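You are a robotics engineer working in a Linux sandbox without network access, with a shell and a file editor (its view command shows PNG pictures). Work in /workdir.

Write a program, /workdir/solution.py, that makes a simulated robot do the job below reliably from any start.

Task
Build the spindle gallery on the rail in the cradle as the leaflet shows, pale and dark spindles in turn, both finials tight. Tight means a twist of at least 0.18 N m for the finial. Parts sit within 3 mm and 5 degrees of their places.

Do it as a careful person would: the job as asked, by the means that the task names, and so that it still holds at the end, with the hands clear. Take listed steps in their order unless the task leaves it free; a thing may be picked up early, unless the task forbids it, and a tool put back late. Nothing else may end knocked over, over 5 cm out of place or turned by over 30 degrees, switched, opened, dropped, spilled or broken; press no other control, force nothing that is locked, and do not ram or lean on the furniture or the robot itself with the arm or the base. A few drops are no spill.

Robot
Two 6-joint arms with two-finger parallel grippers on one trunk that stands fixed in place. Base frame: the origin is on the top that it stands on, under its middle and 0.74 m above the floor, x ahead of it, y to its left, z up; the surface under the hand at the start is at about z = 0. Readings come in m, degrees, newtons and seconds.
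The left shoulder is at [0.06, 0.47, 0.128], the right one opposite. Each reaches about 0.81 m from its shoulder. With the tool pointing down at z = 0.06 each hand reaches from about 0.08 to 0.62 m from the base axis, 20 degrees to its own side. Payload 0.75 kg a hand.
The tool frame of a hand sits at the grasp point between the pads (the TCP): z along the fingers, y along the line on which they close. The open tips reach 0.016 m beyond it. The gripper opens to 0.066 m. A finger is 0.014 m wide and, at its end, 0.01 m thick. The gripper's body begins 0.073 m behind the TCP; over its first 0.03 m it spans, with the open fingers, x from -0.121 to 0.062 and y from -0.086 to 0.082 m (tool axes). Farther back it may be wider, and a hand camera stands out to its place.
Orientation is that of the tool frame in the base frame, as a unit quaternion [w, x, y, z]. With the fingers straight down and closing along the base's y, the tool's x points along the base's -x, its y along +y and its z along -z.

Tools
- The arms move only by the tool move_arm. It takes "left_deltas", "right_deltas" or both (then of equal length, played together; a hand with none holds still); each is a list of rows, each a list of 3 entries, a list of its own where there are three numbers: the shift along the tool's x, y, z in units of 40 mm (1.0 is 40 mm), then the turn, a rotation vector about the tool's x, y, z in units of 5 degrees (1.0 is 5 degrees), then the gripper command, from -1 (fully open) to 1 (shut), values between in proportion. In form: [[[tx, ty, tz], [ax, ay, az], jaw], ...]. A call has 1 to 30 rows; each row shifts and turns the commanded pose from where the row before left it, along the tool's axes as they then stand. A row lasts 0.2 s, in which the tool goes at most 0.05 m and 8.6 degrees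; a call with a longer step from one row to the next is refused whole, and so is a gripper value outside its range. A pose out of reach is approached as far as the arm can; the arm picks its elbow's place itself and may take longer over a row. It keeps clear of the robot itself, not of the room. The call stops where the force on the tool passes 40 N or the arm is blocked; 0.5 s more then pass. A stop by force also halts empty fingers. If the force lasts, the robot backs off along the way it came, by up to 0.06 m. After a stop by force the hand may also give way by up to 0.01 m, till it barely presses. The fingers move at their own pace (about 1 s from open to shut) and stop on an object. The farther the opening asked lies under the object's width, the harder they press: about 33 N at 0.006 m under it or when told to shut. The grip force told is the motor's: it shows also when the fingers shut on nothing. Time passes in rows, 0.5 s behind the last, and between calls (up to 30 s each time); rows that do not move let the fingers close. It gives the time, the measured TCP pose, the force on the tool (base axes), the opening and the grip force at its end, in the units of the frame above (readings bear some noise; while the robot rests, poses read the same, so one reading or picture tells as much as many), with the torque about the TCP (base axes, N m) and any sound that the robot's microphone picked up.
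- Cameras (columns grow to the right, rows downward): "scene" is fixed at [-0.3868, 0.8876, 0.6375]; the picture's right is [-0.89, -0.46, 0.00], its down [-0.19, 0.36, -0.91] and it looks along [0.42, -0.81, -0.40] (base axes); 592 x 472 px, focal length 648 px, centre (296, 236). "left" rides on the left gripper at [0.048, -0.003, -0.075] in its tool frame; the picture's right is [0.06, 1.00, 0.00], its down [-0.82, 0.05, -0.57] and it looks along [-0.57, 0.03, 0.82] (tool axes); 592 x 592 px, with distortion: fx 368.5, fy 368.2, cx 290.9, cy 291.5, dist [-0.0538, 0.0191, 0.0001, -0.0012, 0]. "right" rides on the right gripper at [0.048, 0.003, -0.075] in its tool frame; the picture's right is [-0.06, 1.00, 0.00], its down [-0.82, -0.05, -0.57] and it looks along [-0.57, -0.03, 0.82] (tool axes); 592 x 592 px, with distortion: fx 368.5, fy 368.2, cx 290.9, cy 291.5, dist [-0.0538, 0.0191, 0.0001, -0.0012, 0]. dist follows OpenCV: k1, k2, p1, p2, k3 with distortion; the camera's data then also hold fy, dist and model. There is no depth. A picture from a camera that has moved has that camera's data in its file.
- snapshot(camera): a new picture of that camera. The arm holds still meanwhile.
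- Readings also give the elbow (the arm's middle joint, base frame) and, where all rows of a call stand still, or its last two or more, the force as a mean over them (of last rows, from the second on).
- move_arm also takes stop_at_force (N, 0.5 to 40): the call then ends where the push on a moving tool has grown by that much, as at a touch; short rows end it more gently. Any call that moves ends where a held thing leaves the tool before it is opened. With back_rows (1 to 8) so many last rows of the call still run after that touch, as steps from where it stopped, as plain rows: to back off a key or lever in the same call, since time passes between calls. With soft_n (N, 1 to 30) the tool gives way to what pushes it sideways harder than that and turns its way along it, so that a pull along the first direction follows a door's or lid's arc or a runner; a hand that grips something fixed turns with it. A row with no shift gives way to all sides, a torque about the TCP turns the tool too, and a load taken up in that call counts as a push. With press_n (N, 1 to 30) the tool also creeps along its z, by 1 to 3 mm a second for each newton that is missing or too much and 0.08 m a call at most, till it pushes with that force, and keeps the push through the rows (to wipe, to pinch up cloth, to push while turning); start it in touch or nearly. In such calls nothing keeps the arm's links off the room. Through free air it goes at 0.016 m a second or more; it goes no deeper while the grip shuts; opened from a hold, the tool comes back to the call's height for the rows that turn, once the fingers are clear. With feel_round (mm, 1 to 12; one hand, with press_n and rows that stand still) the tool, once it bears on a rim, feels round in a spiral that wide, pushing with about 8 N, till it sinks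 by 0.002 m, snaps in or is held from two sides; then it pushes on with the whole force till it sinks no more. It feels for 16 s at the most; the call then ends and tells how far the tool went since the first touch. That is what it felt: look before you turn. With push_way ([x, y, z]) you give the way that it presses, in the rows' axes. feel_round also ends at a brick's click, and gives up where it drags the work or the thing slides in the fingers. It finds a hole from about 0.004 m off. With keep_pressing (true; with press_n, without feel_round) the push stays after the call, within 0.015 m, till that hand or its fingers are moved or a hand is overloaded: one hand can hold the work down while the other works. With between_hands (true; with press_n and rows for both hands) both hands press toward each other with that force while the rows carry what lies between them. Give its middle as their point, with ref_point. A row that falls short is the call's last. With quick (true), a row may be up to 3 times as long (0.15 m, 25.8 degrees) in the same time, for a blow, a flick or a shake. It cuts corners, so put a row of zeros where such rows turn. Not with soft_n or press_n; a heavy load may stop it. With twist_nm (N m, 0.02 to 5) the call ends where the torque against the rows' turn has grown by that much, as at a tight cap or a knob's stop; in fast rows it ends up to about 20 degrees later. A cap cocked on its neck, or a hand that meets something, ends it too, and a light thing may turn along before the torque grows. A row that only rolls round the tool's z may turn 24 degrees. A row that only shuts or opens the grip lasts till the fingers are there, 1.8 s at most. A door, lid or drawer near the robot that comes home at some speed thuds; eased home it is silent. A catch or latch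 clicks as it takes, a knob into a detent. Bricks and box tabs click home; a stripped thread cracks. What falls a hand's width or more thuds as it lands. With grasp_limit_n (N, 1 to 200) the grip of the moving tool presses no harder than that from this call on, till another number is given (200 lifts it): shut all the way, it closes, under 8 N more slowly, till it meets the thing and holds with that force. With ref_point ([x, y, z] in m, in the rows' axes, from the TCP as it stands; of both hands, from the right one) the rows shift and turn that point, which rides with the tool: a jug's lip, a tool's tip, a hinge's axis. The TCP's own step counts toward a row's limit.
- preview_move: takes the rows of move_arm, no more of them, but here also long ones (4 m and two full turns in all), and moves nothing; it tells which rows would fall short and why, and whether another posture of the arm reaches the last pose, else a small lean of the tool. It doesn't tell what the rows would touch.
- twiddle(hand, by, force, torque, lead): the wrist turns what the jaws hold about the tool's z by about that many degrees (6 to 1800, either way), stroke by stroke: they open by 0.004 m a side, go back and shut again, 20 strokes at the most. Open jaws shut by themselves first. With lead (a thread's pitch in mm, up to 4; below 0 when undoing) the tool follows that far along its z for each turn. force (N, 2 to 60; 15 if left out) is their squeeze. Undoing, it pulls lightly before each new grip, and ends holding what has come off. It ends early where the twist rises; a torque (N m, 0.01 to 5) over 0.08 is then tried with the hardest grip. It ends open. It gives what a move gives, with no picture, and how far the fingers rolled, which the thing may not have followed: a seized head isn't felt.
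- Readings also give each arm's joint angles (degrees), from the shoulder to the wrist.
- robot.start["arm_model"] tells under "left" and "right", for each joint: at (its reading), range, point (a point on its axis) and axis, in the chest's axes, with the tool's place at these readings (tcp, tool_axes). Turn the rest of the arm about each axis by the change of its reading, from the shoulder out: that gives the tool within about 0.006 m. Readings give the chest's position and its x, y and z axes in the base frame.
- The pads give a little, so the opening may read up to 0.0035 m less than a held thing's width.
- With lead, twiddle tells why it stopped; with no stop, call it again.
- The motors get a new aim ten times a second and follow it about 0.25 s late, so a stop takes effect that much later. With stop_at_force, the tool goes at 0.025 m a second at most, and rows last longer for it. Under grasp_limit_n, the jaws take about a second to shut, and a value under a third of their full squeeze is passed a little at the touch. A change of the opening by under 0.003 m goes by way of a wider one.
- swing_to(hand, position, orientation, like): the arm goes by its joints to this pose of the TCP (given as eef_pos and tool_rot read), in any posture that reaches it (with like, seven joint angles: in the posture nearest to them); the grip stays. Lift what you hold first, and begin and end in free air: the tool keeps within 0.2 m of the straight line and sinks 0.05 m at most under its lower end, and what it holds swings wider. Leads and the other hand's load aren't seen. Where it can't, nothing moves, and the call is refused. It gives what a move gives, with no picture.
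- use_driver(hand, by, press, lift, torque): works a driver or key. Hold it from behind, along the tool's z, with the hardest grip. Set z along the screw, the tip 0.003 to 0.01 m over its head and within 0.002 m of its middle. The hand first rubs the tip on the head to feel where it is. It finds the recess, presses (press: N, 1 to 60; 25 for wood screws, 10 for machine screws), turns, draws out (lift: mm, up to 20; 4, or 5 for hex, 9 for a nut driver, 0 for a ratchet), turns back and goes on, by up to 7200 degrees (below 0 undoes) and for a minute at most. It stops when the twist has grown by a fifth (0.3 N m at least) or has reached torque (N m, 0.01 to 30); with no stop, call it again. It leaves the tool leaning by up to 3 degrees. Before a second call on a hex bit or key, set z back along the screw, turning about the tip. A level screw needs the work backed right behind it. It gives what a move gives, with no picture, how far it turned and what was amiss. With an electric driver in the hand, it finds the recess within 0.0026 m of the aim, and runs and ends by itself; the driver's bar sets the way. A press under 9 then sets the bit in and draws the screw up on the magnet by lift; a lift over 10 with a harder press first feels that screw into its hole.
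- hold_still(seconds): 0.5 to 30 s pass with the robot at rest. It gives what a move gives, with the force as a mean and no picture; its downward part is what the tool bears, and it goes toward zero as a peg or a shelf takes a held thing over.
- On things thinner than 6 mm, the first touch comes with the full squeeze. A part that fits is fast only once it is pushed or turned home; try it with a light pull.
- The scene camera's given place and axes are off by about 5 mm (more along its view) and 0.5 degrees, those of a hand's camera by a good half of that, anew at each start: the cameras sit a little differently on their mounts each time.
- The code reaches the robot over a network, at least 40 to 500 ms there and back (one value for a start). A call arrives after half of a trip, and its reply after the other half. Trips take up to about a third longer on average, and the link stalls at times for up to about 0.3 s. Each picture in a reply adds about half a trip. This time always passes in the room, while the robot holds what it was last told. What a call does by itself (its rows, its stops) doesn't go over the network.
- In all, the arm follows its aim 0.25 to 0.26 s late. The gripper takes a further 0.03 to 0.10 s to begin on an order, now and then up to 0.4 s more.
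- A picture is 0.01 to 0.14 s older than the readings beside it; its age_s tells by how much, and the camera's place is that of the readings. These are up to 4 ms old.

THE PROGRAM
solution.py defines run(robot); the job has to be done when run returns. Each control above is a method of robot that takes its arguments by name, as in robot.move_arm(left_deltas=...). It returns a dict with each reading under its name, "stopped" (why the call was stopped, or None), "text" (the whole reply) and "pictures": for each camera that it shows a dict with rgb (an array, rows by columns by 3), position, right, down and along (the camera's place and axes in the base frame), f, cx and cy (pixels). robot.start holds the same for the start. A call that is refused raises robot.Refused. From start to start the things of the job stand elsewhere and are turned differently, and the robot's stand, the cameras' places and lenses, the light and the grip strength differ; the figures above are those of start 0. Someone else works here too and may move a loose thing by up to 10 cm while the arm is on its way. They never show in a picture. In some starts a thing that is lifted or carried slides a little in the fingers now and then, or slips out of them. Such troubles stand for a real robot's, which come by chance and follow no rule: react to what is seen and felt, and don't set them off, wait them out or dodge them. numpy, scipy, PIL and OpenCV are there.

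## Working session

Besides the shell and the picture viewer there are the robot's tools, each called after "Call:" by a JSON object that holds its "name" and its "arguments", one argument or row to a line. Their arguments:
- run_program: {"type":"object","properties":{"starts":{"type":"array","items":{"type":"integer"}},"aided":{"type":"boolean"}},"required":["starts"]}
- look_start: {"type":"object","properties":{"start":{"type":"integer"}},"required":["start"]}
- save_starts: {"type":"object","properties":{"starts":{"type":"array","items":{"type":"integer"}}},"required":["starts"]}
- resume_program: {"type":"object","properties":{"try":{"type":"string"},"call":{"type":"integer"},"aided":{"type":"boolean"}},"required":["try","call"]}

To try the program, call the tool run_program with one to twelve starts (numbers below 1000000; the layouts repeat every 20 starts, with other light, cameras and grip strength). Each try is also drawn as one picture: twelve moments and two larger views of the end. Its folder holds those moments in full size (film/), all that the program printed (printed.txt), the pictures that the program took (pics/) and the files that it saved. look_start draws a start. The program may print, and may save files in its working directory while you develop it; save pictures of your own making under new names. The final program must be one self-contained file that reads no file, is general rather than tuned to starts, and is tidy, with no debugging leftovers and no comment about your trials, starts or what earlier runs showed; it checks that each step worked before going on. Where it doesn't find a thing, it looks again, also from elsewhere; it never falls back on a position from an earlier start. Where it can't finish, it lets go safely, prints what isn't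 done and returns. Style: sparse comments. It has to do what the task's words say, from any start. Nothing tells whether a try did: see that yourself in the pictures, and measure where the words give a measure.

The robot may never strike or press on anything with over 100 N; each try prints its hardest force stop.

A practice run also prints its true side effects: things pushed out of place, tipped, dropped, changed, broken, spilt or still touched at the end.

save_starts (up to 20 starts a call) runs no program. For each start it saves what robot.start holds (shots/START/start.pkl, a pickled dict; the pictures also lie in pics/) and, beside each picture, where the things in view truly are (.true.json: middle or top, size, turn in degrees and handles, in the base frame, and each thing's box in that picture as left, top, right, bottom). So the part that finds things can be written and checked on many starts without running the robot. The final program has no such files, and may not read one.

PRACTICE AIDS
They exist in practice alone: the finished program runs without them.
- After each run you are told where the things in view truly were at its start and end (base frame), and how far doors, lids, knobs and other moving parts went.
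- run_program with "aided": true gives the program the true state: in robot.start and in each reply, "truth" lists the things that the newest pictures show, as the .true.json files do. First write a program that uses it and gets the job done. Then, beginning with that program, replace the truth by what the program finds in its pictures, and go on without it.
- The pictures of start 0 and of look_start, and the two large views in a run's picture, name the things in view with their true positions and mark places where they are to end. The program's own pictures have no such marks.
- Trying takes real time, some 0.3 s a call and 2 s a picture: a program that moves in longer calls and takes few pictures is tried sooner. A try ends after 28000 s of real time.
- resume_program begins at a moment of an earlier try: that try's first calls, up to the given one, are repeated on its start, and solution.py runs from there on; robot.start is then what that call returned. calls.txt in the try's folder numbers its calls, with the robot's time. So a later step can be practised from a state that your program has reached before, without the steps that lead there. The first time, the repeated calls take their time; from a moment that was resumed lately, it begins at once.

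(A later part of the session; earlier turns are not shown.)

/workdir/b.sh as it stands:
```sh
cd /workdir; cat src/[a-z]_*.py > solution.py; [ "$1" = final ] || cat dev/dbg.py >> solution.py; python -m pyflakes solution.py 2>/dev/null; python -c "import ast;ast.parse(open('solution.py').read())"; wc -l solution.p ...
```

```bash
cd /workdir && cat src/e_arm.py src/f_plan.py
```

```text
# ---------------------------------------------------------------- the arms

FULL_OPENING, LONGEST = 66.0, 592.0
LOWEST, HIGHEST = np.array([-170, -85, 0, -150, 12, -165]), np.array([170, 78, 160, 150, 120, 165])


class Trouble(Exception):
    pass


def reachable(side, T, longest=LONGEST):
    q = joints(side, T)
    return 130 < stretch(side, T) <= longest and bool(((q >= LOWEST) & (q <= HIGHEST)).all())


def within_reach(side, T):
    """T, drawn toward the shoulder if it lies too far out, and turned if it lies beyond a joint's end."""
    wanted = T[:3, 3]
    for _ in range(6):
        T = pose(*wanted - T[:3, 3]) @ T
        w = wanted - HAND * T[:3, 2] - SHOULDER[side]
        share = np.sqrt(max(LONGEST ** 2 - w[2] ** 2, 0)) / norm(w[:2])
        q = joints(side, pose(*(min(share, 1) - 1) * w[:2]) @ T)
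        T = forward(side, np.clip(q, LOWEST - 2, HIGHEST + 2))
        if ((q > LOWEST - 2.1) & (q < HIGHEST + 2.1)).all():
            break
    return T


def rest_pose(side):
    return pose(300, SHOULDER[side][1], 290) @ DOWN


def path(side, A, B, step):
    """Poses on a straight line from A to B, eased at both ends, that turn the way the joints can."""
    qa, qb = joints(side, A), joints(side, B)
    count = int(np.ceil(1.2 * max(norm(B[:3, 3] - A[:3, 3]) / step, abs(qb - qa).max() / 7, 0.5)))
    poses = []
    for t in np.arange(1, count + 1) / count:
        share = t - 0.08 * np.sin(2 * np.pi * t)
        T = forward(side, qa + share * (qb - qa))
        T[:3, 3] = A[:3, 3] + share * (B[:3, 3] - A[:3, 3])
        poses.append(within_reach(side, T))
    return poses


class Arm(Hand):
    """Keeps track of the commanded pose and leads it by the joints' friction and sag."""

    def __init__(self, robot, world, side):
        super().__init__(world, side)
        self.robot, self.shift, self.jaw = robot, np.zeros(3), -1.0
        self.read(robot.start)
        self.resync()

    def read(self, reply):
        w, *xyz = reply[self.side + "_tool_rot"]
        self.reading = pose(*1000 * np.array(reply[self.side + "_eef_pos"]))
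        self.reading[:3, :3] = Rotation.from_quat([*xyz, w]).as_matrix()
        self.q = joints(self.side, pose(*self.shift) @ self.reading)
        self.width = 1000 * reply[self.side + "_width"]
        self.reply = reply

    @property
    def empty(self):
        return self.width < 3.5

    def lag(self, q):
        radius = norm(forward(self.side, q)[:2, 3] - SHOULDER[self.side][:2]) / 1000
        sag = np.array([0, 0.46 - 3.65 * radius, -0.38, 0.06, -0.07, 0])
        return sag + self.slack * [0.17, 0.35 + 1.9 * radius, 0.4, 0.14, 0.28, 0.17]

    def resync(self):
        """After a call that has moved the commanded pose by itself."""
        self.slack, self.sure = np.zeros(6), False
        self.command = self.q.copy()

    def row(self, step):
        step = unpose(step)
        return [(step[:3] / 40).tolist(), (step[3:] / 5).tolist(), self.jaw]

    def can_reach(self, T):
        """Asks the robot whether the hand could come down to T, and a little further, without meeting its body."""
        inward = SHOULDER[self.side][:2] - T[:2, 3]
        if norm(inward) > 250:
            return True
        T = pose(*6 * inward / norm(inward), -8) @ T
        stations = [joints(self.side, S) - self.error for S in (rest_pose(self.side), pose(z=200) @ T, T)]
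        poses = [forward(self.side, q) for a, b in zip([self.command] + stations, stations) for q in np.linspace(a, b, 4)]
        rows = [self.row(inv(A) @ B) for A, B in zip(poses, poses[1:])]
        try:
            text = self.robot.preview_move(**{self.side + "_deltas": rows})["text"]
        except self.robot.Refused:
            return True
        return f" {len(rows)} (" not in text

    def play_rows(self, rows, options):
        """False if the stop that the options ask for came; any other stop is a trouble."""
        try:
            self.read(self.robot.move_arm(**{self.side + "_deltas": rows}, **options))
        except self.robot.Refused as refusal:
            self.resync()
            raise Trouble(f"a move was refused: {refusal}")
        if self.reply["stopped"]:
            self.resync()
            if "left the tool" in self.reply["stopped"] or not {"stop_at_force", "twist_nm"} & set(options):
                raise Trouble(self.reply["stopped"])
        elif "out of reach" in self.reply["text"]:
            self.resync()
            raise Trouble(f"the {self.side} hand fell short")
        elif "press_n" in options:
            self.resync()
        return not self.reply["stopped"]

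    def send(self, commands, **options):
        rows, last = [], forward(self.side, self.command)
        for q in commands:
            T = forward(self.side, q)
            step = unpose(inv(last) @ T)
            count = int(max(norm(step[:3]) / 45, norm(step[3:]) / 8)) + 1
            for share in 1 / np.arange(count, 0, -1):
                ahead = between(last, T, share)
                rows.append(self.row(inv(last) @ ahead))
                last = ahead
        self.command = commands[-1]
        return all(self.play_rows(rows[i:i + 30], options) for i in range(0, len(rows), 30))

    def move(self, *goals, step=30, **options):
        """Through true poses of the tool."""
        commands, q, here = [], self.q, self.place
        for goal in goals:
            height = here[2, 3]
            for T in path(self.side, here, within_reach(self.side, goal), step):
                ahead = joints(self.side, T) - self.error
                self.slack = np.clip(self.slack + (ahead - q) / 0.06, -1, 1)
                q, here = ahead, T
                commands.append(q + self.lag(q))
        done = self.send(commands, **options)
        if not options and goals[-1][2, 3] < height + 1:
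            self.command = self.command + (0.6 if self.sure else 1) * (self.q - q)
            self.sure = True
        return done

    def roll(self, degrees, step=24, sink=0.0, **options):
        """Turns the last joint alone."""
        count = int(abs(degrees) / step) + 1
        self.command = joints(self.side, forward(self.side, self.command) @ pose(z=sink, rz=degrees))
        return self.play_rows([self.row(pose(z=sink / count, rz=degrees / count))] * count, options)

    def press(self, force):
        """Creeps straight down till the tool bears on its work with that force."""
        self.play_rows([self.row(pose())] * 8, {"press_n": force, "push_way": (-self.place[2, :3]).tolist()})

    def grip(self, width, **options):
        self.jaw = float(np.clip(1 - 2 * width / FULL_OPENING, -1, 1))
        self.send([self.command], **options)

    def look(self):
        picture = self.robot.snapshot(camera=self.side)["pictures"][self.side]
        view = View(self.side, picture, self.width)
        self.shift += 0.25 * (view.tool[:3, 3] - self.reading[:3, 3] - self.shift)
        self.q = view.q
        self.advance(view.q)
        view.camera = self.camera(view)
        return view


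# ---------------------------------------------------------------- room to move


def solid(x, y, z, hx, hy, hz, radius=0, rx=0):
    """A box, rounded out by radius, with points along its edges."""
    half = np.array([hx, hy, hz], float)
    points = []
    for k in range(3):
        for corner in block(hx, hy, -hz, hz):
            line = np.tile(corner, (min(int(half[k] / 4) + 2, 40), 1))
            line[:, k] = np.linspace(-half[k], half[k], len(line))
            points.append(line)
    return pose(x, y, z, rx), half, radius, np.unique(np.vstack(points), axis=0)


SPINDLE_SOLIDS = [solid(0, 0, 0, 0, 0, 21, 7), solid(0, 0, 0, 0, 0, 34, 4)]
SOLIDS = {
    "rail": [solid(0, 0, 9, 172, 34, 9), solid(0, 0, 22, 150, 17, 5)],
    "spindle rack": [solid(0, 0, 10, 75, 48, 9)],
    "post rack": [solid(0, 0, 10, 65, 28, 9)],
    "top rail": [solid(0, 0, 0, 150, 12, 8)],
    "leaflet": [solid(0, 67, 132, 214, 0, 148, 3, -26.8), solid(0, 163, 132, 214, 0, 136, 3, 12.5)],
    "post": [solid(0, 0, -7, 11, 11, 28), solid(0, 0, 0, 0, 0, 45, 3)],
    "spindle": SPINDLE_SOLIDS, "pale": SPINDLE_SOLIDS, "dark": SPINDLE_SOLIDS,
    "finial": [solid(0, 0, 0, 0, 0, 4, 14)],
}
ROBOT_SOLIDS = [solid(0, 0, 30, 0, 0, 20, 55), solid(-70, 0, 300, 60, 0, 300, 40),
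                *[solid(60, y, 90, 0, 0, 70, 60) for y in (-470, 470)],
                *[solid(60, y, 0, 70, 70, 10, 5) for y in (-470, 470)]]
FINGER_SLICES = ((17, 2, 8, 0, 8), (2, -13, 13, 1.5, 13), (-13, -30, 18, 3, 19), (-30, -50, 24, 4.5, 26),
                 (-50, -73, 32, 6, 29))


def hand_solids(width):
    fingers = [solid(0, s * (width + y0 + y1) / 2, (z0 + z1) / 2, hx, (y1 - y0) / 2, (z0 - z1) / 2)
               for z0, z1, hx, y0, y1 in FINGER_SLICES for s in (-1, 1)]
    return fingers + [solid(0, 0, -95, 42, max(74, width / 2 + 53), 22, 2), solid(48, 0, -83, 14, 15, 12, 2),
                      solid(-81, 0, -113, 41, 30, 37, 2), solid(0, 0, -190, 0, 0, 50, 50)]


class Crowd:
    """Solids that keep their places to one another."""

    def __init__(self, placed):
        solids = [(T @ S, half, radius, points) for T, group in placed for S, half, radius, points in group]
        self.frames = np.array([inv(s[0]) for s in solids])
        self.half, self.radius = np.array([s[1] for s in solids]), np.array([s[2] for s in solids], float)
        self.points = np.vstack([apply(s[0], s[3]) for s in solids])
        self.owner = np.concatenate([np.full(len(s[3]), i) for i, s in enumerate(solids)])
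        self.starts = np.searchsorted(self.owner, range(len(solids)))
        self.low, self.high = self.bounds(self.points)

    def bounds(self, points):
        return (np.minimum.reduceat(points, self.starts) - self.radius[:, None],
                np.maximum.reduceat(points, self.starts) + self.radius[:, None])

    def distance(self, points, padding=0, among=slice(None)):
        frames = self.frames[among]
        local = points @ frames[:, :3, :3].transpose(0, 2, 1) + frames[:, None, :3, 3]
        outside = np.maximum(abs(local) - self.half[among, None], 0)
        return (np.sqrt(np.einsum("ijk,ijk->ij", outside, outside)) - self.radius[among, None] - padding).min(initial=200)

    def gap(self, other, T, enough=15):
        """The least distance to another crowd that stands at T; none if that one reaches into the table."""
        points = apply(T, other.points)
        low, high = other.bounds(points)
        if low[:, 2].min() < 0:
            return 0
        near = ((low[:, None] < self.high + enough) & (high[:, None] > self.low - enough)).all(-1)
        mine, theirs = near.any(0), near.any(1)
        a, b = mine[self.owner], theirs[other.owner]
        return min(enough, self.distance(points[b], other.radius[other.owner[b]], mine),
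                   other.distance(apply(inv(T), self.points[a]), self.radius[self.owner[a]], theirs))


@lru_cache(None)
def hand_crowd(width):
    return Crowd([(np.eye(4), hand_solids(width))])


def obstacles(world, but=None):
    return Crowd([(np.eye(4), ROBOT_SOLIDS)] + [(t.place, SOLIDS[t.kind]) for t in world.things
                                                if t.known and not t.held and t is not but])


# For each part: its width, the opening to reach round it, the height of the grip on it, the step of its symmetry.
GRIPS = {"post": (22, 42, 0, 90), "pale": (14, 30, 2, 15), "dark": (14, 30, 2, 15),
         "top rail": (24, 42, 2, 180), "finial": (28, 48, 1.5, 15)}


def grasp(kind, tilt=0, roll=0, shift=0, depth=11):
    """The tool in the part's frame, leaning by tilt with its camera side low."""
    return pose(shift, 0, GRIPS[kind][2], rx=roll) @ pose(ry=-tilt) @ DOWN @ pose(z=-depth)


def grasps(kind, T):
    """For a part at T: (cost, grasp at the pick, grasp once the jaws have squared the part), the cheapest first."""
    if kind == "top rail":
        options = [(abs(tilt) / 5 + abs(roll) / 2 + abs(shift) / 10, grasp(kind, tilt, roll, shift), grasp(kind, tilt, 0, shift))
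                   for tilt in (0, 10, 20, 30) for roll in (0, -5, 5, -10, 10) for shift in (0, -20, 20, -40, 40)]
    elif lean(T) > 45:
        depth = {"post": 11, "finial": 11}.get(kind, 14.5)
        options = [(tilt / 10, *[grasp(kind, tilt, depth=depth)] * 2) for tilt in (50, 55, 60, 65, 70, 80, 90)]
    else:
        options = [(tilt / 5 if tilt >= 0 else 4 - tilt / 3, *[grasp(kind, tilt)] * 2)
                   for tilt in (0, 10, 15, 20, 25, 30, 35, 40, 45, 50, -10, -20)]
    return sorted(options, key=lambda option: option[0])


def variants(kind, T):
    """The poses in which a part looks the same as at T."""
    same = [T @ pose(rz=yaw) for yaw in range(0, 360, GRIPS[kind][3])]
    return same + [S @ pose(rx=180) for S in same] if kind in ("pale", "dark") and lean(T) > 45 else same


SIGHT_LINE = np.linspace((48, 0, -75), (0, 0, 11), 30)[:25]


def posture_cost(side, T, longest):
    if not (reachable(side, T, longest) and reachable(side, pose(z=35) @ T)):
        return np.inf
    q = joints(side, T)
    return max(stretch(side, T) - 545, 0) / 8 + max(35 - q[4], 0) / 6 + (q[5] / 100) ** 2 + (q[3] / 60) ** 2


def best_variant(side, kind, T, G, room, penalty, width, longest=582):
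    """The cheapest (cost, variant of T) at which the tool can come down with the grasp G."""
    best = np.inf, T
    for posture, V in sorted(((posture_cost(side, V @ G, longest), V) for V in variants(kind, T)), key=lambda c: c[0]):
        gap, cost = np.inf, posture
        for z in (0, 12, 25, 45):
            if cost < best[0]:
                gap = min(gap, room.gap(hand_crowd(width), pose(z=z) @ V @ G))
                cost = posture + 30 / (1 + gap) - 30 / 16 if gap > 0.5 else np.inf
        if cost < best[0]:
            cost += 3 * (room.distance(apply(V @ G, SIGHT_LINE)) < 4) + penalty(side, V @ G)
            best = min(best, (cost, V), key=lambda c: c[0])
    return best


Berth = namedtuple("Berth", "holder local")
Route = namedtuple("Route", "cost side part begin grasp berth")


def berth_place(berth):
    return berth.holder.place @ berth.local if berth.holder else berth.local


class Planner:
    """Chooses arm, grasp and turn for taking a part to a berth: a pose in a holder or, without one, on the table."""

    def __init__(self, world, penalty):
        self.room = lru_cache(None)(lambda part: obstacles(world, but=part))
        self.penalty, self.known = penalty, {}

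    def best(self, side, part, T, G, *limits):
        key = side, part, T.tobytes(), G.tobytes(), limits
            self.known[key] = best_variant(side, part.kind, T, G, self.room(part), self.penalty, *limits)

    def leave(self, side, part, G, berth):
        """The cost of leaving a part, held by G, at a berth, and the berth turned to suit."""
        screwed = part.kind == "finial" and berth.holder is not None
        if screwed and lean(G) < 174:
            return np.inf, berth
        cost, end = self.best(side, part, berth_place(berth), G, GRIPS[part.kind][0] + 8, 570 if screwed else 582)
        return cost, Berth(berth.holder, inv(berth.holder.place) @ end if berth.holder else end)

    def route(self, part, start, berth, bound):
        best = Route(bound, *[None] * 5)
        for cost, G, held in grasps(part.kind, start):
            for side in SHOULDER if cost < best.cost else ():
                there = cost + self.leave(side, part, held, berth)[0]
                if there < best.cost:
                    here, begin = self.best(side, part, start, G, GRIPS[part.kind][1])
                    best = min(best, Route(here + there, side, part, begin, G, berth), key=lambda r: r.cost)
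        return best

    def table_berths(self, part, rest):
        """Clear spots on the table, those that both arms reach best first."""
        solids = Crowd([(rest, SOLIDS[part.kind])])
        spots = [pose(x, y) for x in range(100, 460, 20) for y in range(-240, 241, 30)]
        gaps = [max(self.room(part).gap(solids, pose(z=2) @ T, 70), 0) for T in spots]
        costs = [500 / (1 + gap) + max(stretch(side, T @ DOWN) for side in SHOULDER) / 8 for T, gap in zip(spots, gaps)]
        return [Berth(None, spots[i] @ rest) for i in np.argsort(costs)[:15] if gaps[i] > 20]

    def plan(self, parts, goal, stopovers):
        """The best route for one of the parts: to the goal or, where that is hard, to a stopover. May be None."""
        best = Route(np.inf, *[None] * 5)
        for part in parts:
            best = min(best, self.route(part, part.place, goal, best.cost), key=lambda r: r.cost)
        for part in parts:
            for berth in stopovers(part) if best.cost > 18 else ():
                onward = self.route(part, berth_place(berth), goal, best.cost - 8)
                first = self.route(part, part.place, berth, best.cost - 8) if onward.side else onward
                if first.side:
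                    best = first._replace(cost=max(first.cost, onward.cost) + 8)
        return best if best.side else None
```

```bash
cd /workdir && sed -n 1,300p src/g_job.py
```

```text
# ---------------------------------------------------------------- finding things

LOOKOUTS = ((170, 140, 0), (280, 160, 0), (270, 340, 0), (80, 250, 0), (140, 260, -90), (200, 10, 0),
            (380, 280, 0), (330, 450, 0), (170, 400, -60))
CRUISE = 115


class Scout:
    """Moves the arms about, one at a time, and keeps the map up to date."""

    def __init__(self, robot):
        self.world = World()
        self.arms = {side: Arm(robot, self.world, side) for side in SHOULDER}
        self.rail, self.leaflet, self.spindle_rack, self.post_rack, self.top = (
            Thing(self.world, kind) for kind in ("rail", "leaflet", "spindle rack", "post rack", "top rail"))
        self.posts = [Thing(self.world, "post") for _ in POST_PLACES]
        self.spindles = [Thing(self.world, "spindle") for _ in SPINDLE_PLACES]
        self.finials = [Thing(self.world, "finial") for _ in range(2)]
        self.racks = {self.post_rack: POST_PLACES, self.spindle_rack: SPINDLE_PLACES}
        for (rack, places), parts in zip(self.racks.items(), (self.posts, self.spindles)):
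            for part, T in zip(parts, places):
                part.put(rack, T, IN_HOLE)
        self.views, self.busy = [], None

    def load(self, arm):
        return next((t for t in self.world.things if t.parent is arm), None)

    def hull(self, arm):
        part = self.load(arm)
        return Crowd([(np.eye(4), hand_solids(arm.width))] + ([(part.local, SOLIDS[part.kind])] if part else []))

    def travel(self, arm, goal):
        """Up, across at the lowest height that is clear, and down."""
        if self.busy not in (arm, None):
            self.park(self.busy)
        self.busy, hand = arm, self.hull(arm)
        room, here, routes = obstacles(self.world), arm.place, []
        least = max(T[2, 3] + max(CRUISE - apply(T, hand.points)[:, 2].min(), 0) for T in (here, goal))
        for z in np.arange(least, max(least + 1, 345), 20):
            A, B = (within_reach(arm.side, pose(z=z - T[2, 3]) @ T) for T in (here, goal))
            routes.append((min(room.gap(hand, T) for T in path(arm.side, A, B, 20)), A, B))
            if routes[-1][0] >= 15:
                break
        _, A, B = max(routes, key=lambda r: r[0])
        arm.move(*[T for T, end in ((A, here), (B, goal)) if norm(T - end) > 1], goal, step=30 if self.load(arm) else 40)

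    def park(self, arm):
        self.busy = None
        self.travel(arm, rest_pose(arm.side))
        self.busy = None

    def lookout(self, side, x, y, yaw=0):
        arm = self.arms[side]
        self.travel(arm, pose(x, y, 300, rz=yaw) @ DOWN)
        if arm.width < 64 and not self.load(arm):
            arm.grip(FULL_OPENING)
        view = arm.look()
        if arm.width > 64:
            self.world.calibrate(view)
        self.anchor(view)
        self.views.append(view)

    def lookouts(self, side):
        sign = 1 if side == "left" else -1
        return [(side, x, sign * y, sign * yaw) for x, y, yaw in LOOKOUTS]

    def anchor(self, view):
        self.arms[view.side].advance(view.q)
        view.camera = self.arms[view.side].camera(view)
        if self.rail.known and self.world.in_sight(view, self.rail) > 150:
            self.world.observe(view, self.rail, least=0.7)

    def vacancies(self, part):
        """The berths in which a lost part may stand."""
        return []

    def guesses(self, thing):
        """Where a thing may be, as (holder, pose, spread)."""
        for berth in sorted(self.vacancies(thing), key=lambda b: norm(berth_place(b)[:2, 3] - thing.last[:2, 3]))[:3]:
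            yield *berth, (0.2, 0.2, 2, 0.3, 0.3, 0.3)
        pattern = PATTERNS[thing.kind]
        for score, T in self.world.search(self.views, pattern):
            if pattern.turns == 180 and T[:2, 0] @ thing.last[:2, 0] < 0:
                T = T @ pose(rz=180)
            for rest in pattern.rests if score > 0.5 else ():
                yield None, T @ rest, ON_TABLE

    def locate(self, thing):
        """Searches the pictures at hand for a thing and checks each guess against its outline."""
        before, best = self.world.save(), (0.6, None)
        for guess in self.guesses(thing):
            thing.put(*guess)
            if thing is self.leaflet:
                return True
            shares = [0]
            for view in sorted(self.views, key=lambda v: -self.world.in_sight(v, thing))[:2]:
                self.arms[view.side].advance(view.q)
                shares.append(self.world.observe(view, thing, least=0.6, widest=10) or 0)
                if shares[-1] >= 0.6:
                    break
            print("  guess", thing.kind, unpose(thing.place).round(), np.round(shares, 2))
            best = max(best, (shares[-1], self.world.save()), key=lambda b: b[0])
            self.world.restore(before)
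            if best[0] > 0.88:
                break
        if best[1]:
            self.world.restore(best[1])
        return thing.known

    def find(self, thing):
        """Looks from one place after another, those near where the thing was last seen first."""
        near = thing.last[:2, 3]
        spots = self.lookouts("left") + self.lookouts("right")
        spots.sort(key=lambda spot: norm(near - (spot[1] + 40, spot[2])))
        for spot in spots:
            self.lookout(*spot)
            if self.locate(thing):
                return
        raise Trouble(f"the {thing.kind} is nowhere to be seen")

    def survey(self):
        for arm in self.arms.values():
            arm.move(pose(z=max(290 - arm.place[2, 3], 5)) @ arm.place)
        self.park(self.arms["left"])
        for side in ("right", "left"):
            for spot in self.lookouts(side)[3::-1]:
                self.lookout(*spot)
        self.chart()

    def chart(self):
        if not (self.rail.known or self.locate(self.rail)):
            self.find(self.rail)
        for view in sorted(self.views, key=lambda v: -self.world.in_sight(v, self.rail)):
            self.anchor(view)
        for thing in (self.leaflet, *self.racks, self.top, *self.finials):
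            if not (thing.known or self.locate(thing)):
                self.find(thing)

    def sort_spindles(self):
        """Tells the rack's places apart: three dark spindles, four pale ones and an empty hole."""
        rack, tones = self.spindle_rack, [[] for _ in self.spindles]
        arm = self.arms["left" if rack.place[1, 3] > 0 else "right"]
        for dx, dy in ((-20, 0), (10, 40), (10, -40), (-50, 0)):
            self.travel(arm, pose(rack.place[0, 3] + dx, rack.place[1, 3] + dy, 250) @ DOWN)
            view = arm.look()
            self.see(view, rack)
            to_camera = inv(view.camera)
            order = sorted(range(len(self.spindles)), key=lambda i: -norm((to_camera @ self.spindles[i].place)[:3, 3]))
            bodies = moved(to_camera @ rack.place, SHAPES[rack.kind][1:2])
            for i in order:
                bodies += moved(to_camera @ self.spindles[i].place, [("hole", [lathe((3, -28))]), ("pale", SPINDLE[:3])])
            hidden = [(None, pieces) for _, pieces in moved(inv(arm.mount), finger_bodies(view.width))]
            light = np.log(view.image + 10).mean(-1)
            labels = view.paint(bodies + hidden)[0]
            wood = np.median(light[labels == 1])
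            for k, i in enumerate(order):
                hole = view.paint(bodies[:2 * k + 2] + [(None, [])] + bodies[2 * k + 3:] + hidden)[0] == 2 * k + 2
                body = labels == 2 * k + 3
                if hole.sum() > 12 and body.sum() > 60:
                    tones[i].append((np.median(light[body]) - wood, np.median(light[hole]) - wood))
            if all(tones):
                body, hole = np.array([np.mean(t, 0) for t in tones]).T
                order = np.argsort(body)
                rest = order[3:][np.argsort(hole[order[3:]])]
                if body[order[3]] - body[order[2]] > 0.2 and hole[rest[1]] - hole[rest[0]] > 0.15:
                    for i, spindle in enumerate(self.spindles):
                        spindle.kind = "dark" if i in order[:3] else "pale"
                    self.spindles.pop(rest[0]).lose()
                    return
        raise Trouble("the spindles cannot be told apart")

    def see(self, view, thing, least=0.5):
        """Brings the place of a thing on the table up to date."""
        if thing is self.rail:
            for doubt in (0, 1):
                self.arms[view.side].bias.loosen(doubt * np.array([0.3, 0.5, 0.5, 1.5, 1.5, 1.5]))
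                share = self.world.observe(view, thing, least=0.55)
                if share is None or share >= 0.55:
                    return
            raise Trouble("the rail is not where it was expected")
        else:
            thing.loosen((1.5, 1.5, 0, 0, 0, 0.7))
            share = self.world.follow(view, thing, (10, 10, 0.2, 0.15, 0.15, 6))
            if (share or 0) < least:
                thing.lose()
                raise Trouble(f"the {thing.kind} is not where it was")


# ---------------------------------------------------------------- the job

# For each part: the points that have to find their holes, and how far they sink from there to the seat.
FEET = {"post": ([(0, 0, -49)], 14), "pale": ([(0, 0, -38)], 10), "dark": ([(0, 0, -38)], 10),
        "top rail": ([(-POST_X, 0, -8), (POST_X, 0, -8)], 27), "finial": ([(0, 0, -18)], 11)}
NUDGES = ((0, 0), (0, 0), (1.5, 0), (-1.5, 0), (0, 1.2), (0, -1.2), (3, 0), (-3, 0))
SLIDES = [pose(x, 0, z, ry=tilt) for x, z, tilt in ((0, -7, 0), (0, 7, 0), (0, 0, 9), (0, 0, -9), (6, 0, 0), (-6, 0, 0),
                                                    (0, -14, 0), (0, 0, 20), (0, 0, -20))]
FINIAL_Z, STROKE = 117, 150


def misfit(part, berth):
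    """How far the part's feet are from their places in a berth: x, y and z for each."""
    feet = FEET[part.kind][0]
    return apply(inv(berth_place(berth)) @ part.place, feet) - feet


def carrier(part, berth, x=0, y=0, z=0):
    """The pose of the tool that holds the part at that offset from a berth."""
    return berth_place(berth) @ pose(x, y, z) @ inv(part.local)


class Job(Scout):
    def __init__(self, robot):
        super().__init__(robot)
        self.steps, self.tight, self.aim, self.shunned = [], set(), None, []

    @property
    def done(self):
        """The parts of the first steps, as far as these are finished."""
        parts = []
        for kind, seat in self.steps:
            part = self.occupant(seat)
            if not part or misfit(part, seat)[:, 2].max() > 2.2 or kind == "finial" and part not in self.tight:
                break
            parts.append(part)
        return parts

    def penalty(self, side, T):
        """What speaks against a pose of the tool: the robot's own body, or trouble that came there before."""
        offs = [unpose(inv(S) @ T) for other, S in self.shunned if other == side]
        return 4 * sum(norm(off[:3]) < 15 and norm(off[3:]) < 12 for off in offs) if self.arms[side].can_reach(T) else np.inf

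    def list_steps(self):
        """The leaflet's order; within each step, the seats that are hardest to reach come first."""
        rightward = 1 if self.rail.place[1, 0] < 0 else -1
        rows = (("post", (-POST_X, POST_X), 62), ("pale", (90, 30, -30, -90), 55), ("dark", (60, 0, -60), 55),
                ("top rail", (0,), 91), ("finial", (-POST_X, POST_X), FINIAL_Z))
        self.steps = [(kind, Berth(self.rail, pose(rightward * x, 0, z))) for kind, xs, z in rows for x in xs]

    def occupant(self, berth):
        place = berth_place(berth)[:3, 3]
        return next((t for t in self.world.things if t.parent is berth.holder and t.known
                     and norm(t.place[:3, 3] - place) < 14), None)

    def vacancies(self, part):
        holes = [Berth(rack, T) for rack, places in self.racks.items() for T in places
                 if part.kind in COLUMNS and rack.known and (rack is self.post_rack) == (part.kind == "post")]
        seats = [seat for kind, seat in self.steps if kind == part.kind]
        return [berth for berth in seats + holes if not self.occupant(berth)]

    def stopovers(self, planner, part):
        if part.kind not in COLUMNS:
            return planner.table_berths(part, PATTERNS[part.kind].rests[0] @ pose(rz=90))
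        return [berth for berth in self.vacancies(part) if berth is not self.steps[len(self.done)][1]]

    def pick(self, route):
        arm, part, G = self.arms[route.side], route.part, route.grasp
        support, opening, self.aim = part.parent or part, GRIPS[part.kind][1], (arm.side, route.begin @ G)
        part.put(part.parent, part.local @ inv(part.place) @ route.begin,
                 IN_HOLE if part.parent else (3, 3, 0.2, 0.15, 0.15, 1))
        self.travel(arm, pose(z=max(145 - (part.place @ G)[2, 3], 60)) @ part.place @ G)
        arm.grip(opening)
        self.see(arm.look(), support, 0.55)
        for height in (35, 12, 0, 10, 0, 10, 0):
            arm.move(pose(z=height) @ part.place @ G, step=15)
            self.see(arm.look(), support, 0.4)
            off = unpose(inv(part.place @ G) @ arm.place)
            if height == 0 and norm(off[:2]) < 2 and abs(off[2]) < 2.5:
                break
        if norm(off[:3]) > 5:
            raise Trouble(f"the hand does not get to the {part.kind}")
        self.close_on(arm, part)
        local = inv(arm.place) @ part.place
        local[1, 3] = 0
        part.put(arm, local, (1.5, 1, 1.5, 3, 3, 2 if GRIPS[part.kind][3] > 15 else 0.1))
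        arm.move(pose(z=16) @ arm.place, step=8)
        arm.move(pose(z=35) @ arm.place, step=15)
        self.check_hold(arm, part)

    def close_on(self, arm, part, force=200):
        arm.grip(0, grasp_limit_n=force)
        if abs(arm.width + 1.2 - GRIPS[part.kind][0]) > 2.8:
            part.lose()
            raise Trouble(f"the fingers missed the {part.kind}")

    def check_hold(self, arm, part):
        """Takes a picture and measures in it how the part lies in the fingers."""
        view = arm.look()
        if arm.empty:
            raise Trouble(f"the {part.kind} has slipped out")
        part.loosen((0.2, 0.05, 0.2, 0.1, 0.4, 0.05))
        self.world.follow(view, part, (2.5, 0.5, 3, 0.7, 4, 0.5), SLIDES)
        return view

    def sight(self, arm, part, berth):
        view = self.check_hold(arm, part)
        self.see(view, berth.holder, 0.3)
        return misfit(part, berth)

    def line_up(self, arm, part, berth, nudge, heights):
        for height in heights:
```

```bash
cd /workdir && sed -n 300,540p src/g_job.py; cat dev/dbg.py dev/fault.py dev/odd.py dev/st.py dev/crop.py dev/ed.py
```

```text
        for height in heights:
            arm.move(carrier(part, berth, *nudge, height), step=10)
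            off = self.sight(arm, part, berth)
            print("  hover", off.round(1).tolist())
            if height < heights[0] and norm(off[:, :2] - nudge, axis=1).max() < 0.9:
                break

    def push(self, arm, part, berth, nudge, height, enough):
        """Lowers the held part till it meets something. Gives how high its feet then are over their seats."""
        arrived = arm.move(carrier(part, berth, *nudge, height), step=1.5, stop_at_force=14)
        off = self.sight(arm, part, berth)
        print("  pushed", off.round(1).tolist(), arrived)
        if off[:, 2].max() > enough and (height < 0 or not arrived):  # the joints' friction alone can end a guarded move
            arm.press(5)
            off = self.sight(arm, part, berth)
            print("  pressed", off.round(1).tolist())
        return off[:, 2].max()

    def insert(self, arm, part, berth):
        """Lines the held part up over its holes and pushes it in; a finial only as far as its thread."""
        depth = FEET[part.kind][1]
        aim, enough = {"top rail": (depth - 8, depth - 3), "finial": (-4, 7)}.get(part.kind, (-4, 1.2))
        self.aim = arm.side, carrier(part, berth)
        self.travel(arm, carrier(part, berth, z=depth + 22))
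        for nudge in NUDGES:
            self.sight(arm, part, berth)
            for y in (35, -35) if part is self.top else ():  # it hides the gallery from straight above
                arm.move(carrier(part, berth, 0, y, depth + 18), step=15)
                self.sight(arm, part, berth)
            self.line_up(arm, part, berth, nudge, depth + np.array([10, 5, 4, 4, 4]))
            height = self.push(arm, part, berth, nudge, aim, enough)
            if height < depth - 3:
                return
            print("! retry", part.kind, height.round(1))
            arm.move(pose(z=max(depth + 18 - height, 12)) @ arm.place, step=8)
        raise Trouble(f"the {part.kind} does not go into its seat")

    def lower_on_tenons(self, arm, part, berth):
        """Brings the top rail, which is on the studs, down over the ends of the spindles."""
        for nudge in NUDGES:
            off = misfit(part, berth)
            if off[:, 2].max() < 12 or norm(off[:, :2] - nudge, axis=1).max() > 1.5:
                self.line_up(arm, part, berth, nudge, (18, 15))
            if self.push(arm, part, berth, nudge, -4, 1.2) < 7:
                return
            print("! tenons")
        raise Trouble("the top rail does not go over the spindles")

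    def set_down(self, arm, part, berth):
        def tool(height):
            return pose(z=height) @ berth.local @ inv(part.local)

        self.travel(arm, tool(40))
        self.anchor(self.check_hold(arm, part))
        arm.move(tool(12), step=10)
        arm.move(tool(-8), step=1.5, stop_at_force=12)

    def let_go(self, arm, part):
        """Lays the held part on a clear spot of the table, however it sits in the fingers."""
        lowest = apply(arm.place, self.hull(arm).points)[:, 2].min()
        rest = pose(*-part.place[:2, 3], 5 - lowest) @ part.place
        tools = [berth.local @ inv(part.local) for berth in Planner(self.world, self.penalty).table_berths(part, rest)]
        goal = next((T for T in tools if reachable(arm.side, T)), None)
        if goal is None:
            raise Trouble(f"there is no place to leave the {part.kind}")
        self.travel(arm, pose(z=25) @ goal)
        arm.move(pose(z=-12) @ goal, step=1.5, stop_at_force=12)
        arm.grip(GRIPS[part.kind][1])
        part.lose()
        arm.move(pose(z=60) @ arm.place, step=15)

    def deliver(self, arm, part, berths):
        """Takes the held part to the first of the berths that its grasp allows, and leaves it there."""
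        planner = Planner(self.world, self.penalty)
        options = (planner.leave(arm.side, part, inv(part.local), b) for b in berths + self.stopovers(planner, part))
        berth = next((b for cost, b in options if cost < np.inf), None)
        if berth is None:
            self.let_go(arm, part)
        elif berth.holder is None:
            self.set_down(arm, part, berth)
            arm.grip(GRIPS[part.kind][0] + 14)
            part.put(None, pose(*(part.place - berth.local)[:2, 3]) @ berth.local, (3, 3, 0.2, 0.15, 0.15, 1))
            arm.move(pose(z=40) @ arm.place, step=15)
            self.see(arm.look(), part)
        elif part.kind == "finial":
            self.insert(arm, part, berth)
            arm.roll(STROKE - arm.q[5], twist_nm=0.08, grasp_limit_n=15, press_n=5)
            part.put(self.rail, berth.local @ pose(z=5), (0.2, 0.2, 1.5, 0.2, 0.2, 0.1))
        else:
            self.insert(arm, part, berth)
            if part is self.top:
                self.lower_on_tenons(arm, part, berth)
            arm.grip(GRIPS[part.kind][0] + 10)
            part.put(*berth, IN_HOLE)
            arm.move(pose(z=30) @ arm.place, step=15)
            self.confirm(arm, part)

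    def confirm(self, arm, part):
        """Measures how a part that was let go stands in its holes."""
        view = arm.look()
        self.see(view, part.parent, 0.3)
        part.loosen((0.2, 0.2, 1.5, 0.2, 0.3, 0.1))
        share = self.world.follow(view, part, (0.4, 0.4, 5, 0.4, 1, 0.2))
        print("  confirm", part.kind, share, part.value.round(1))
        if share is not None and share < 0.3:
            part.lose()
            raise Trouble(f"the {part.kind} does not stand where it was left")

    def regrip(self, arm, finial, force):
        """Opens, winds the wrist back and takes the finial afresh. Gives the finial's height over its seat."""
        arm.grip(38)
        arm.roll(-STROKE - arm.q[5])
        for tries_left in (2, 1, 0):
            view = arm.look()
            self.see(view, self.rail)
            finial.loosen((0.1, 0.1, 1, 0, 0, 0))
            if (self.world.follow(view, finial, (0.5, 0.5, 4, 0.5, 0.5, 0.1)) or 0) < 0.3:
                finial.lose()
                raise Trouble("the finial is not on its stud")
            goal = pose(*finial.place[:3, 3], rz=heading(arm.place @ DOWN)) @ grasp("finial")
            off = unpose(inv(goal) @ arm.place)
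            print("  finial at", round(finial.local[2, 3] - FINIAL_Z, 2), "hand off", off.round(1))
            if norm(off[:2]) < 1.8 and abs(off[2]) < 2.5 or not tries_left:
                break
            arm.move(pose(z=10) @ goal, step=10)
            arm.move(goal, step=10)
        self.close_on(arm, finial, force)
        return finial.local[2, 3] - FINIAL_Z

    def screw(self, finial):
        """Runs a finial down its stud with a light grip, then tightens it with the full one."""
        arm = self.arms[min(SHOULDER, key=lambda side: stretch(side, finial.place @ DOWN))]
        arm = self.busy if self.busy and norm(self.busy.place[:3, 3] - finial.place[:3, 3]) < 25 else arm
        if norm(arm.place[:3, 3] - finial.place[:3, 3]) > 25:
            goal = pose(*finial.place[:3, 3]) @ grasp("finial")
            self.travel(arm, pose(z=45) @ goal)
            arm.grip(48)
            for height in (15, 0):
                self.see(arm.look(), self.rail)
                arm.move(pose(z=height) @ pose(*finial.place[:3, 3]) @ grasp("finial"), step=15)
        snug, strokes = False, 0
        for _ in range(24):
            height = self.regrip(arm, finial, 200 if snug else 15)
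            if not (snug and height < 1.5):
                feed = {"press_n": 5} if height > 4 else {"sink": 0.8}
                snug = not arm.roll(STROKE - arm.q[5], twist_nm=0.08, grasp_limit_n=15, **feed)
            elif arm.roll(49, step=5, twist_nm=max(0.25 - 0.02 * strokes, 0.19)):  # slipping pads creep off in long strokes
                strokes += 1
            else:
                print("  tight", arm.reply[arm.side + "_ft_torque"], arm.q[5].round(1), arm.reply["stopped"][:150])
                arm.press(5)
                arm.grip(48)
                arm.move(pose(z=45) @ arm.place, step=15)
                self.confirm(arm, finial)
                return self.tight.add(finial)
        raise Trouble("the finial does not come tight")

    def advance(self):
        """Does the next thing that the state of the work calls for."""
        if not self.steps:
            self.survey()
            return self.list_steps()
        if len(self.spindles) == len(SPINDLE_PLACES) and self.spindle_rack.known:
            return self.sort_spindles()
        kind, seat = self.steps[len(self.done)]
        if self.busy and self.load(self.busy):
            return self.deliver(self.busy, self.load(self.busy), [seat])
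        for thing in (*self.racks, self.top, *self.finials, *self.posts, *self.spindles):
            if not thing.known:
                self.views = []
                return self.find(thing)
        part = self.occupant(seat)
        if part and kind == "finial":
            return self.screw(part)
        planner = Planner(self.world, self.penalty)
        parts = [part] if part else [t for t in self.world.things if t.kind == kind and t.known and t not in self.done]
        route = planner.plan(parts, seat, lambda part: self.stopovers(planner, part))
        if not route:
            raise Trouble(f"there is no way to bring the {kind} to its seat")
        print(kind, route.side, round(route.cost, 1), "lean", round(180 - lean(route.grasp)), route.berth.local[:3, 3])
        self.pick(route)
        self.deliver(self.arms[route.side], route.part, [route.berth, seat])

    def back_off(self):
        """Lifts the hand out of the work, and notes it if a part has left the fingers."""
        arm = self.busy
        if self.aim:
            self.shunned.append(self.aim)
        if arm:
            part = self.load(arm)
            if part and arm.empty:
                part.lose()
            if not self.load(arm):
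                arm.grip(arm.width + 10)
            arm.move(pose(z=np.clip(200 - arm.place[2, 3], 10, 70)) @ arm.place, step=15)
            if self.rail.known:
                x, y = self.rail.place[:2, 3]
                self.lookout(arm.side, x - 30, y + np.sign(SHOULDER[arm.side][1]) * 110)

    def work(self):
        troubled, troubles, furthest = False, 0, 0
        for _ in range(100):
            try:
                if troubled:
                    self.back_off()
                troubled, self.aim = False, None
                self.advance()
            except Trouble as trouble:
                print("! Trouble:", trouble)
                troubled, troubles = True, troubles + 1
            if len(self.done) > furthest:
                troubles, furthest = 0, len(self.done)
            if troubles > 6 or self.steps and len(self.done) == len(self.steps):
                break

    def leave(self):
        """Ends with the hands empty and clear of the work."""
        for _ in range(3):
            try:
                arm = self.busy
                if arm and self.load(arm) and not arm.empty:
                    self.let_go(arm, self.load(arm))
                return arm and self.park(arm)
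            except Trouble as trouble:
                print("! Trouble:", trouble)


def run(robot):
    job = Job(robot)
    job.work()
    job.leave()
    if not job.steps:
        print("Not done: the parts were not all found, so nothing was built")
    for kind, _ in job.steps[len(job.done):]:
        print("Not done:", kind)


# ---- debug
import os, time, pickle, builtins
_T0=time.time();_LOG=open('dbg.txt','w');_MV=open('moves.txt','w');_N=[0];_CLK=[0]
def _p(*a):
    print_(*a,file=_LOG);_LOG.flush()
print_=builtins.print
def print(*a):
    _p('##',*a)
    if str(a[0]).startswith(('Not','!')): print_(*a)
np.set_printoptions(suppress=True,linewidth=200,precision=2)
_look=Arm.look
def look(self):
    v=_look(self);_N[0]+=1;v.n=_N[0];v.marks=None;_MV.write(repr(('look',self.side,v.q.round(3).tolist()))+'\n')
    _p('look',v.n,self.side,'t',self.reply['clock'],'at',self.place[:3,3].round(1),'w',round(self.width,1))
    if SAVE: pickle.dump((self.world.x,self.world.P,[(t.kind,getattr(t.parent,'side',None) or (t.parent and self.world.things.index(t.parent)),t.base) for t in self.world.things],v.q,v.width,self.side),open(f'st{v.n:03d}.pkl','wb'))
    return v
Arm.look=look
_fit=View.fit
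def fit(self,M0,S,scene,widest=20):
    r=_fit(self,M0,S,scene,widest);x,S1,share,n=r.step,r.spread,(r.share,r.lengthwise),r.count
    self.last=(x,S,S1,share,n)
    if n>=12:
        P,N,st=self.outline(*scene(M0@pose(*x)))
        if len(P):
            uv=self.project(P);off,tr=self.edges(uv,N,st,3);ok=(tr>.5)&(abs(off)<.9+.4*self.f[0]/P[:,2])
            if self.marks is None: self.marks=[]
            self.marks.append((uv,ok))
            im=cv2.resize(np.clip(self.image,0,255).astype(np.uint8),None,fx=2,fy=2,interpolation=cv2.INTER_LINEAR)
            for uv,ok in self.marks[-3:]:
                for u,o in zip(uv,ok): cv2.circle(im,(int((u[0]*2+.5)*16),int((u[1]*2+.5)*16)),18,(0,255,0) if o else (255,0,0),-1,cv2.LINE_AA,4)
            cv2.imwrite(f'v{self.n:03d}.jpg',im[::-1,::-1,::-1],[1,85])
    return r
View.fit=fit
_obs=World.observe
def observe(self,view,thing,**k):
    s=_obs(self,view,thing,**k);x,S,S1,share,n=view.last
    _p('   fit',view.n,thing.kind,'held' if thing.held else '',s if s is None else round(s,2),np.array(share),n,'step',x,'sd',np.sqrt(np.diag(S1)),*(['local',unpose(inv(DOWN)@thing.local)] if thing.held else []))
    return s
World.observe=observe
_send=Arm.send
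def send(self,commands,**o):
    q0=self.q.copy();c0=self.command.copy();r=_send(self,commands,**o)
    _MV.write(repr((self.side,c0.round(3).tolist(),q0.round(3).tolist(),[c.round(3).tolist() for c in commands[-6:]],len(commands),self.q.round(3).tolist(),r,o,self.slack.round(2).tolist()))+'\n');_MV.flush()
    _p('   send',self.side[0],len(commands),o or '','->',self.place[:3,3].round(1),'F',self.reply[self.side+'_ft_force'],'w',round(self.width,1),(self.reply['stopped'] or '')[:130])
    return r
Arm.send=send
_loc=Scout.locate
def locate(self,t):
    r=_loc(self,t);_p('locate',t.kind,r,*([t.place[:3,3].round(1),round(heading(t.place),1)] if r else []));return r
Scout.locate=locate
_run=run
def run(robot):
    try: _run(robot)
    finally: print_('real',round(time.time()-_T0),'cpu',round(time.process_time()),'looks',_N[0])
SAVE=True
_ls=Job.list_steps
def list_steps(self):
    _ls(self);self.steps=[s for s in self.steps if s[0] not in SKIP]
Job.list_steps=list_steps
_roll=Arm.roll
def roll(self,d,*a,**o):
    r=_roll(self,d,*a,**o);_p('   roll',round(d),o,'q5',self.q[5].round(1),'T',self.reply[self.side+'_ft_torque'],'F',self.reply[self.side+'_ft_force'],'w',round(self.width,1),(self.reply['stopped'] or '')[:100]);return r
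Arm.roll=roll
_fol=World.follow
def follow(self,view,thing,*a):
    b=thing.base;l=thing.local;s=_fol(self,view,thing,*a)
    if thing.base is not b: print('! shifted',view.n,thing.kind,'held' if thing.held else '',s and round(s,2),unpose(inv(l)@thing.local).round(1))
    return s
World.follow=follow
SKIP=()
_press=Arm.press
def press(self,f):
    z=self.place[:3,3];_press(self,f);_p('   press',(self.place[:3,3]-z).round(1),'F',self.reply[self.side+'_ft_force'],self.reply['stopped'],self.reply['text'][:0])
Arm.press=press

# ---- practice only: the debug build lets go of one part itself, to rehearse picking it up again
import random
KINDS=__KINDS__
FAULT=[random.Random(os.urandom(8)).choice(KINDS)]
def list_steps(self):
    _ls(self);k=FAULT[0][0];print('! FAULT',FAULT,os.getcwd())
    self.steps=[s for s in self.steps if s[0]=='post' and k=='finial'][:1]+[s for s in self.steps if s[0]==k][:1]
Job.list_steps=list_steps
_del=Job.deliver
def deliver(self,arm,part,berths):
    if FAULT and FAULT[0][0]==part.kind:
        _,phase=FAULT.pop()
        T=arm.place;goal=pose(z=50)@carrier(part,berths[0]);goal[:3,:3]=T[:3,:3]
        if phase=='high': arm.move(pose(z=40)@T)
        if phase=='mid':
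            M=between(T,goal,0.5);M[2,3]=175;self.travel(arm,M)
        if phase=='hover':
            b=Planner(self.world,self.penalty).leave(arm.side,part,inv(part.local),berths[0])[1]
            self.travel(arm,carrier(part,b,z=FEET[part.kind][1]+22))
        arm.grip(arm.width+8);arm.grip(0)
        print('! let go at',part.place[:3,3].round())
        raise Trouble('rehearsal')
    _del(self,arm,part,berths)
Job.deliver=deliver
exec(open('/workdir/dev/crop.py').read())
def oddities(self, view):
    bodies = self.bodies(view)[0]
    labels, kernel = view.paint(bodies)[0], np.ones((7, 7), np.uint8)
    plain = np.array([True] + [colour in ("rack", "rail", "cradle") for colour, _ in bodies])
    clear = plain[labels] & (cv2.dilate(labels, kernel) == cv2.erode(labels, kernel))
    tone = np.log(view.image + 10)
    grain = abs(tone - cv2.GaussianBlur(tone, (0, 0), 2)).mean(-1) * clear
    grain = cv2.GaussianBlur(grain, (0, 0), 3) / (cv2.GaussianBlur(clear.astype(np.float32), (0, 0), 3) + 1e-3)
    for label in np.unique(labels[clear]):
        here = clear & (labels == label)
        tone[here] -= np.median(tone[here], 0)
        grain[here] -= np.median(grain[here])
    return norm(contrast(cv2.GaussianBlur(tone,(0,0),1.2)), axis=-1), grain, clear
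if __name__=='__main__':
    ims=[]
    for s,p in ((104,(268,124,56)),(106,(93,225,26)),(101,(233,-140,57))):
        run=f'017_start{s}';n=bestviews(run,p)[0];W,v=restore(run,n)
        c,g,clear=oddities(W,v)
        f=lambda a:np.where(clear[...,None],np.clip(a*255,0,255)[...,None],(0,0,120)).astype(np.uint8)[::-1,::-1].copy()
        ims+=[canvas(v,1)[::-1,::-1].copy(),f(c/0.3),f(g/0.02)]
    mont(ims,'/tmp/a.png',3,False,0.7)
exec(open('/workdir/dev/u.py').read())
def restore(run,n):
    x,P,things,q,width,side=pickle.load(open(f'/workdir/runs/{run}/st{n:03d}.pkl','rb'))
    W=World();H={s:Hand(W,s) for s in SHOULDER}
    for k,p,b in things: Thing(W,k)
    for t,(k,p,b) in zip(W.things,things): t.parent=H[p] if isinstance(p,str) else None if p is None else W.things[p];t.base=b
    W.x,W.P=x,P
    f=sorted(g for g in glob.glob(f'/workdir/runs/{run}/pics/*.png') if '/000_' not in g)[n-1]
    v=View(side,loadpic(f),width);H[side].q=H[side].last_seen=v.q;v.camera=H[side].camera(v);v.n=n
    return W,v
exec(open('/workdir/dev/st.py').read())
def crop(run,n,p,half=70,k=3):
    W,v=restore(run,n);uv=v.project(apply(inv(v.camera),np.array([p],float)))[0]
    im=cv2.getRectSubPix(np.clip(v.image,0,255).astype(np.uint8),(2*half,2*half),tuple(map(float,uv)))
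    return cv2.resize(im,None,fx=k,fy=k,interpolation=cv2.INTER_CUBIC)[::-1,::-1].copy()
def after(run):
    t=open(f'/workdir/runs/{run}/dbg.txt').read().split('let go at')[1]
    return [int(l.split()[1]) for l in t.split('\n') if l.startswith('look')]
def bestviews(run,p,m=2,upto=8):
    r=[]
    for n in after(run)[:upto]:
        W,v=restore(run,n);uv=v.project(apply(inv(v.camera),np.array([p],float)))[0];r.append((norm(uv-(296,200)),n))
    return [n for _,n in sorted(r)[:m]]
def sub(f,a,b,n=1):
    f='/workdir/'+f;s=open(f).read();assert s.count(a)>=1,(f,a)
    assert n==0 or s.count(a)==1,('many',f,a)
    open(f,'w').write(s.replace(a,b))
```

```bash
cd /workdir && sh b.sh && rm -rf /tmp/src_018 && cp -r src /tmp/src_018 && df -h /workdir | tail -1 && nproc
```

```text
1606 solution.py
/dev/vda        252G  5.1G   77G   7% /
2
```

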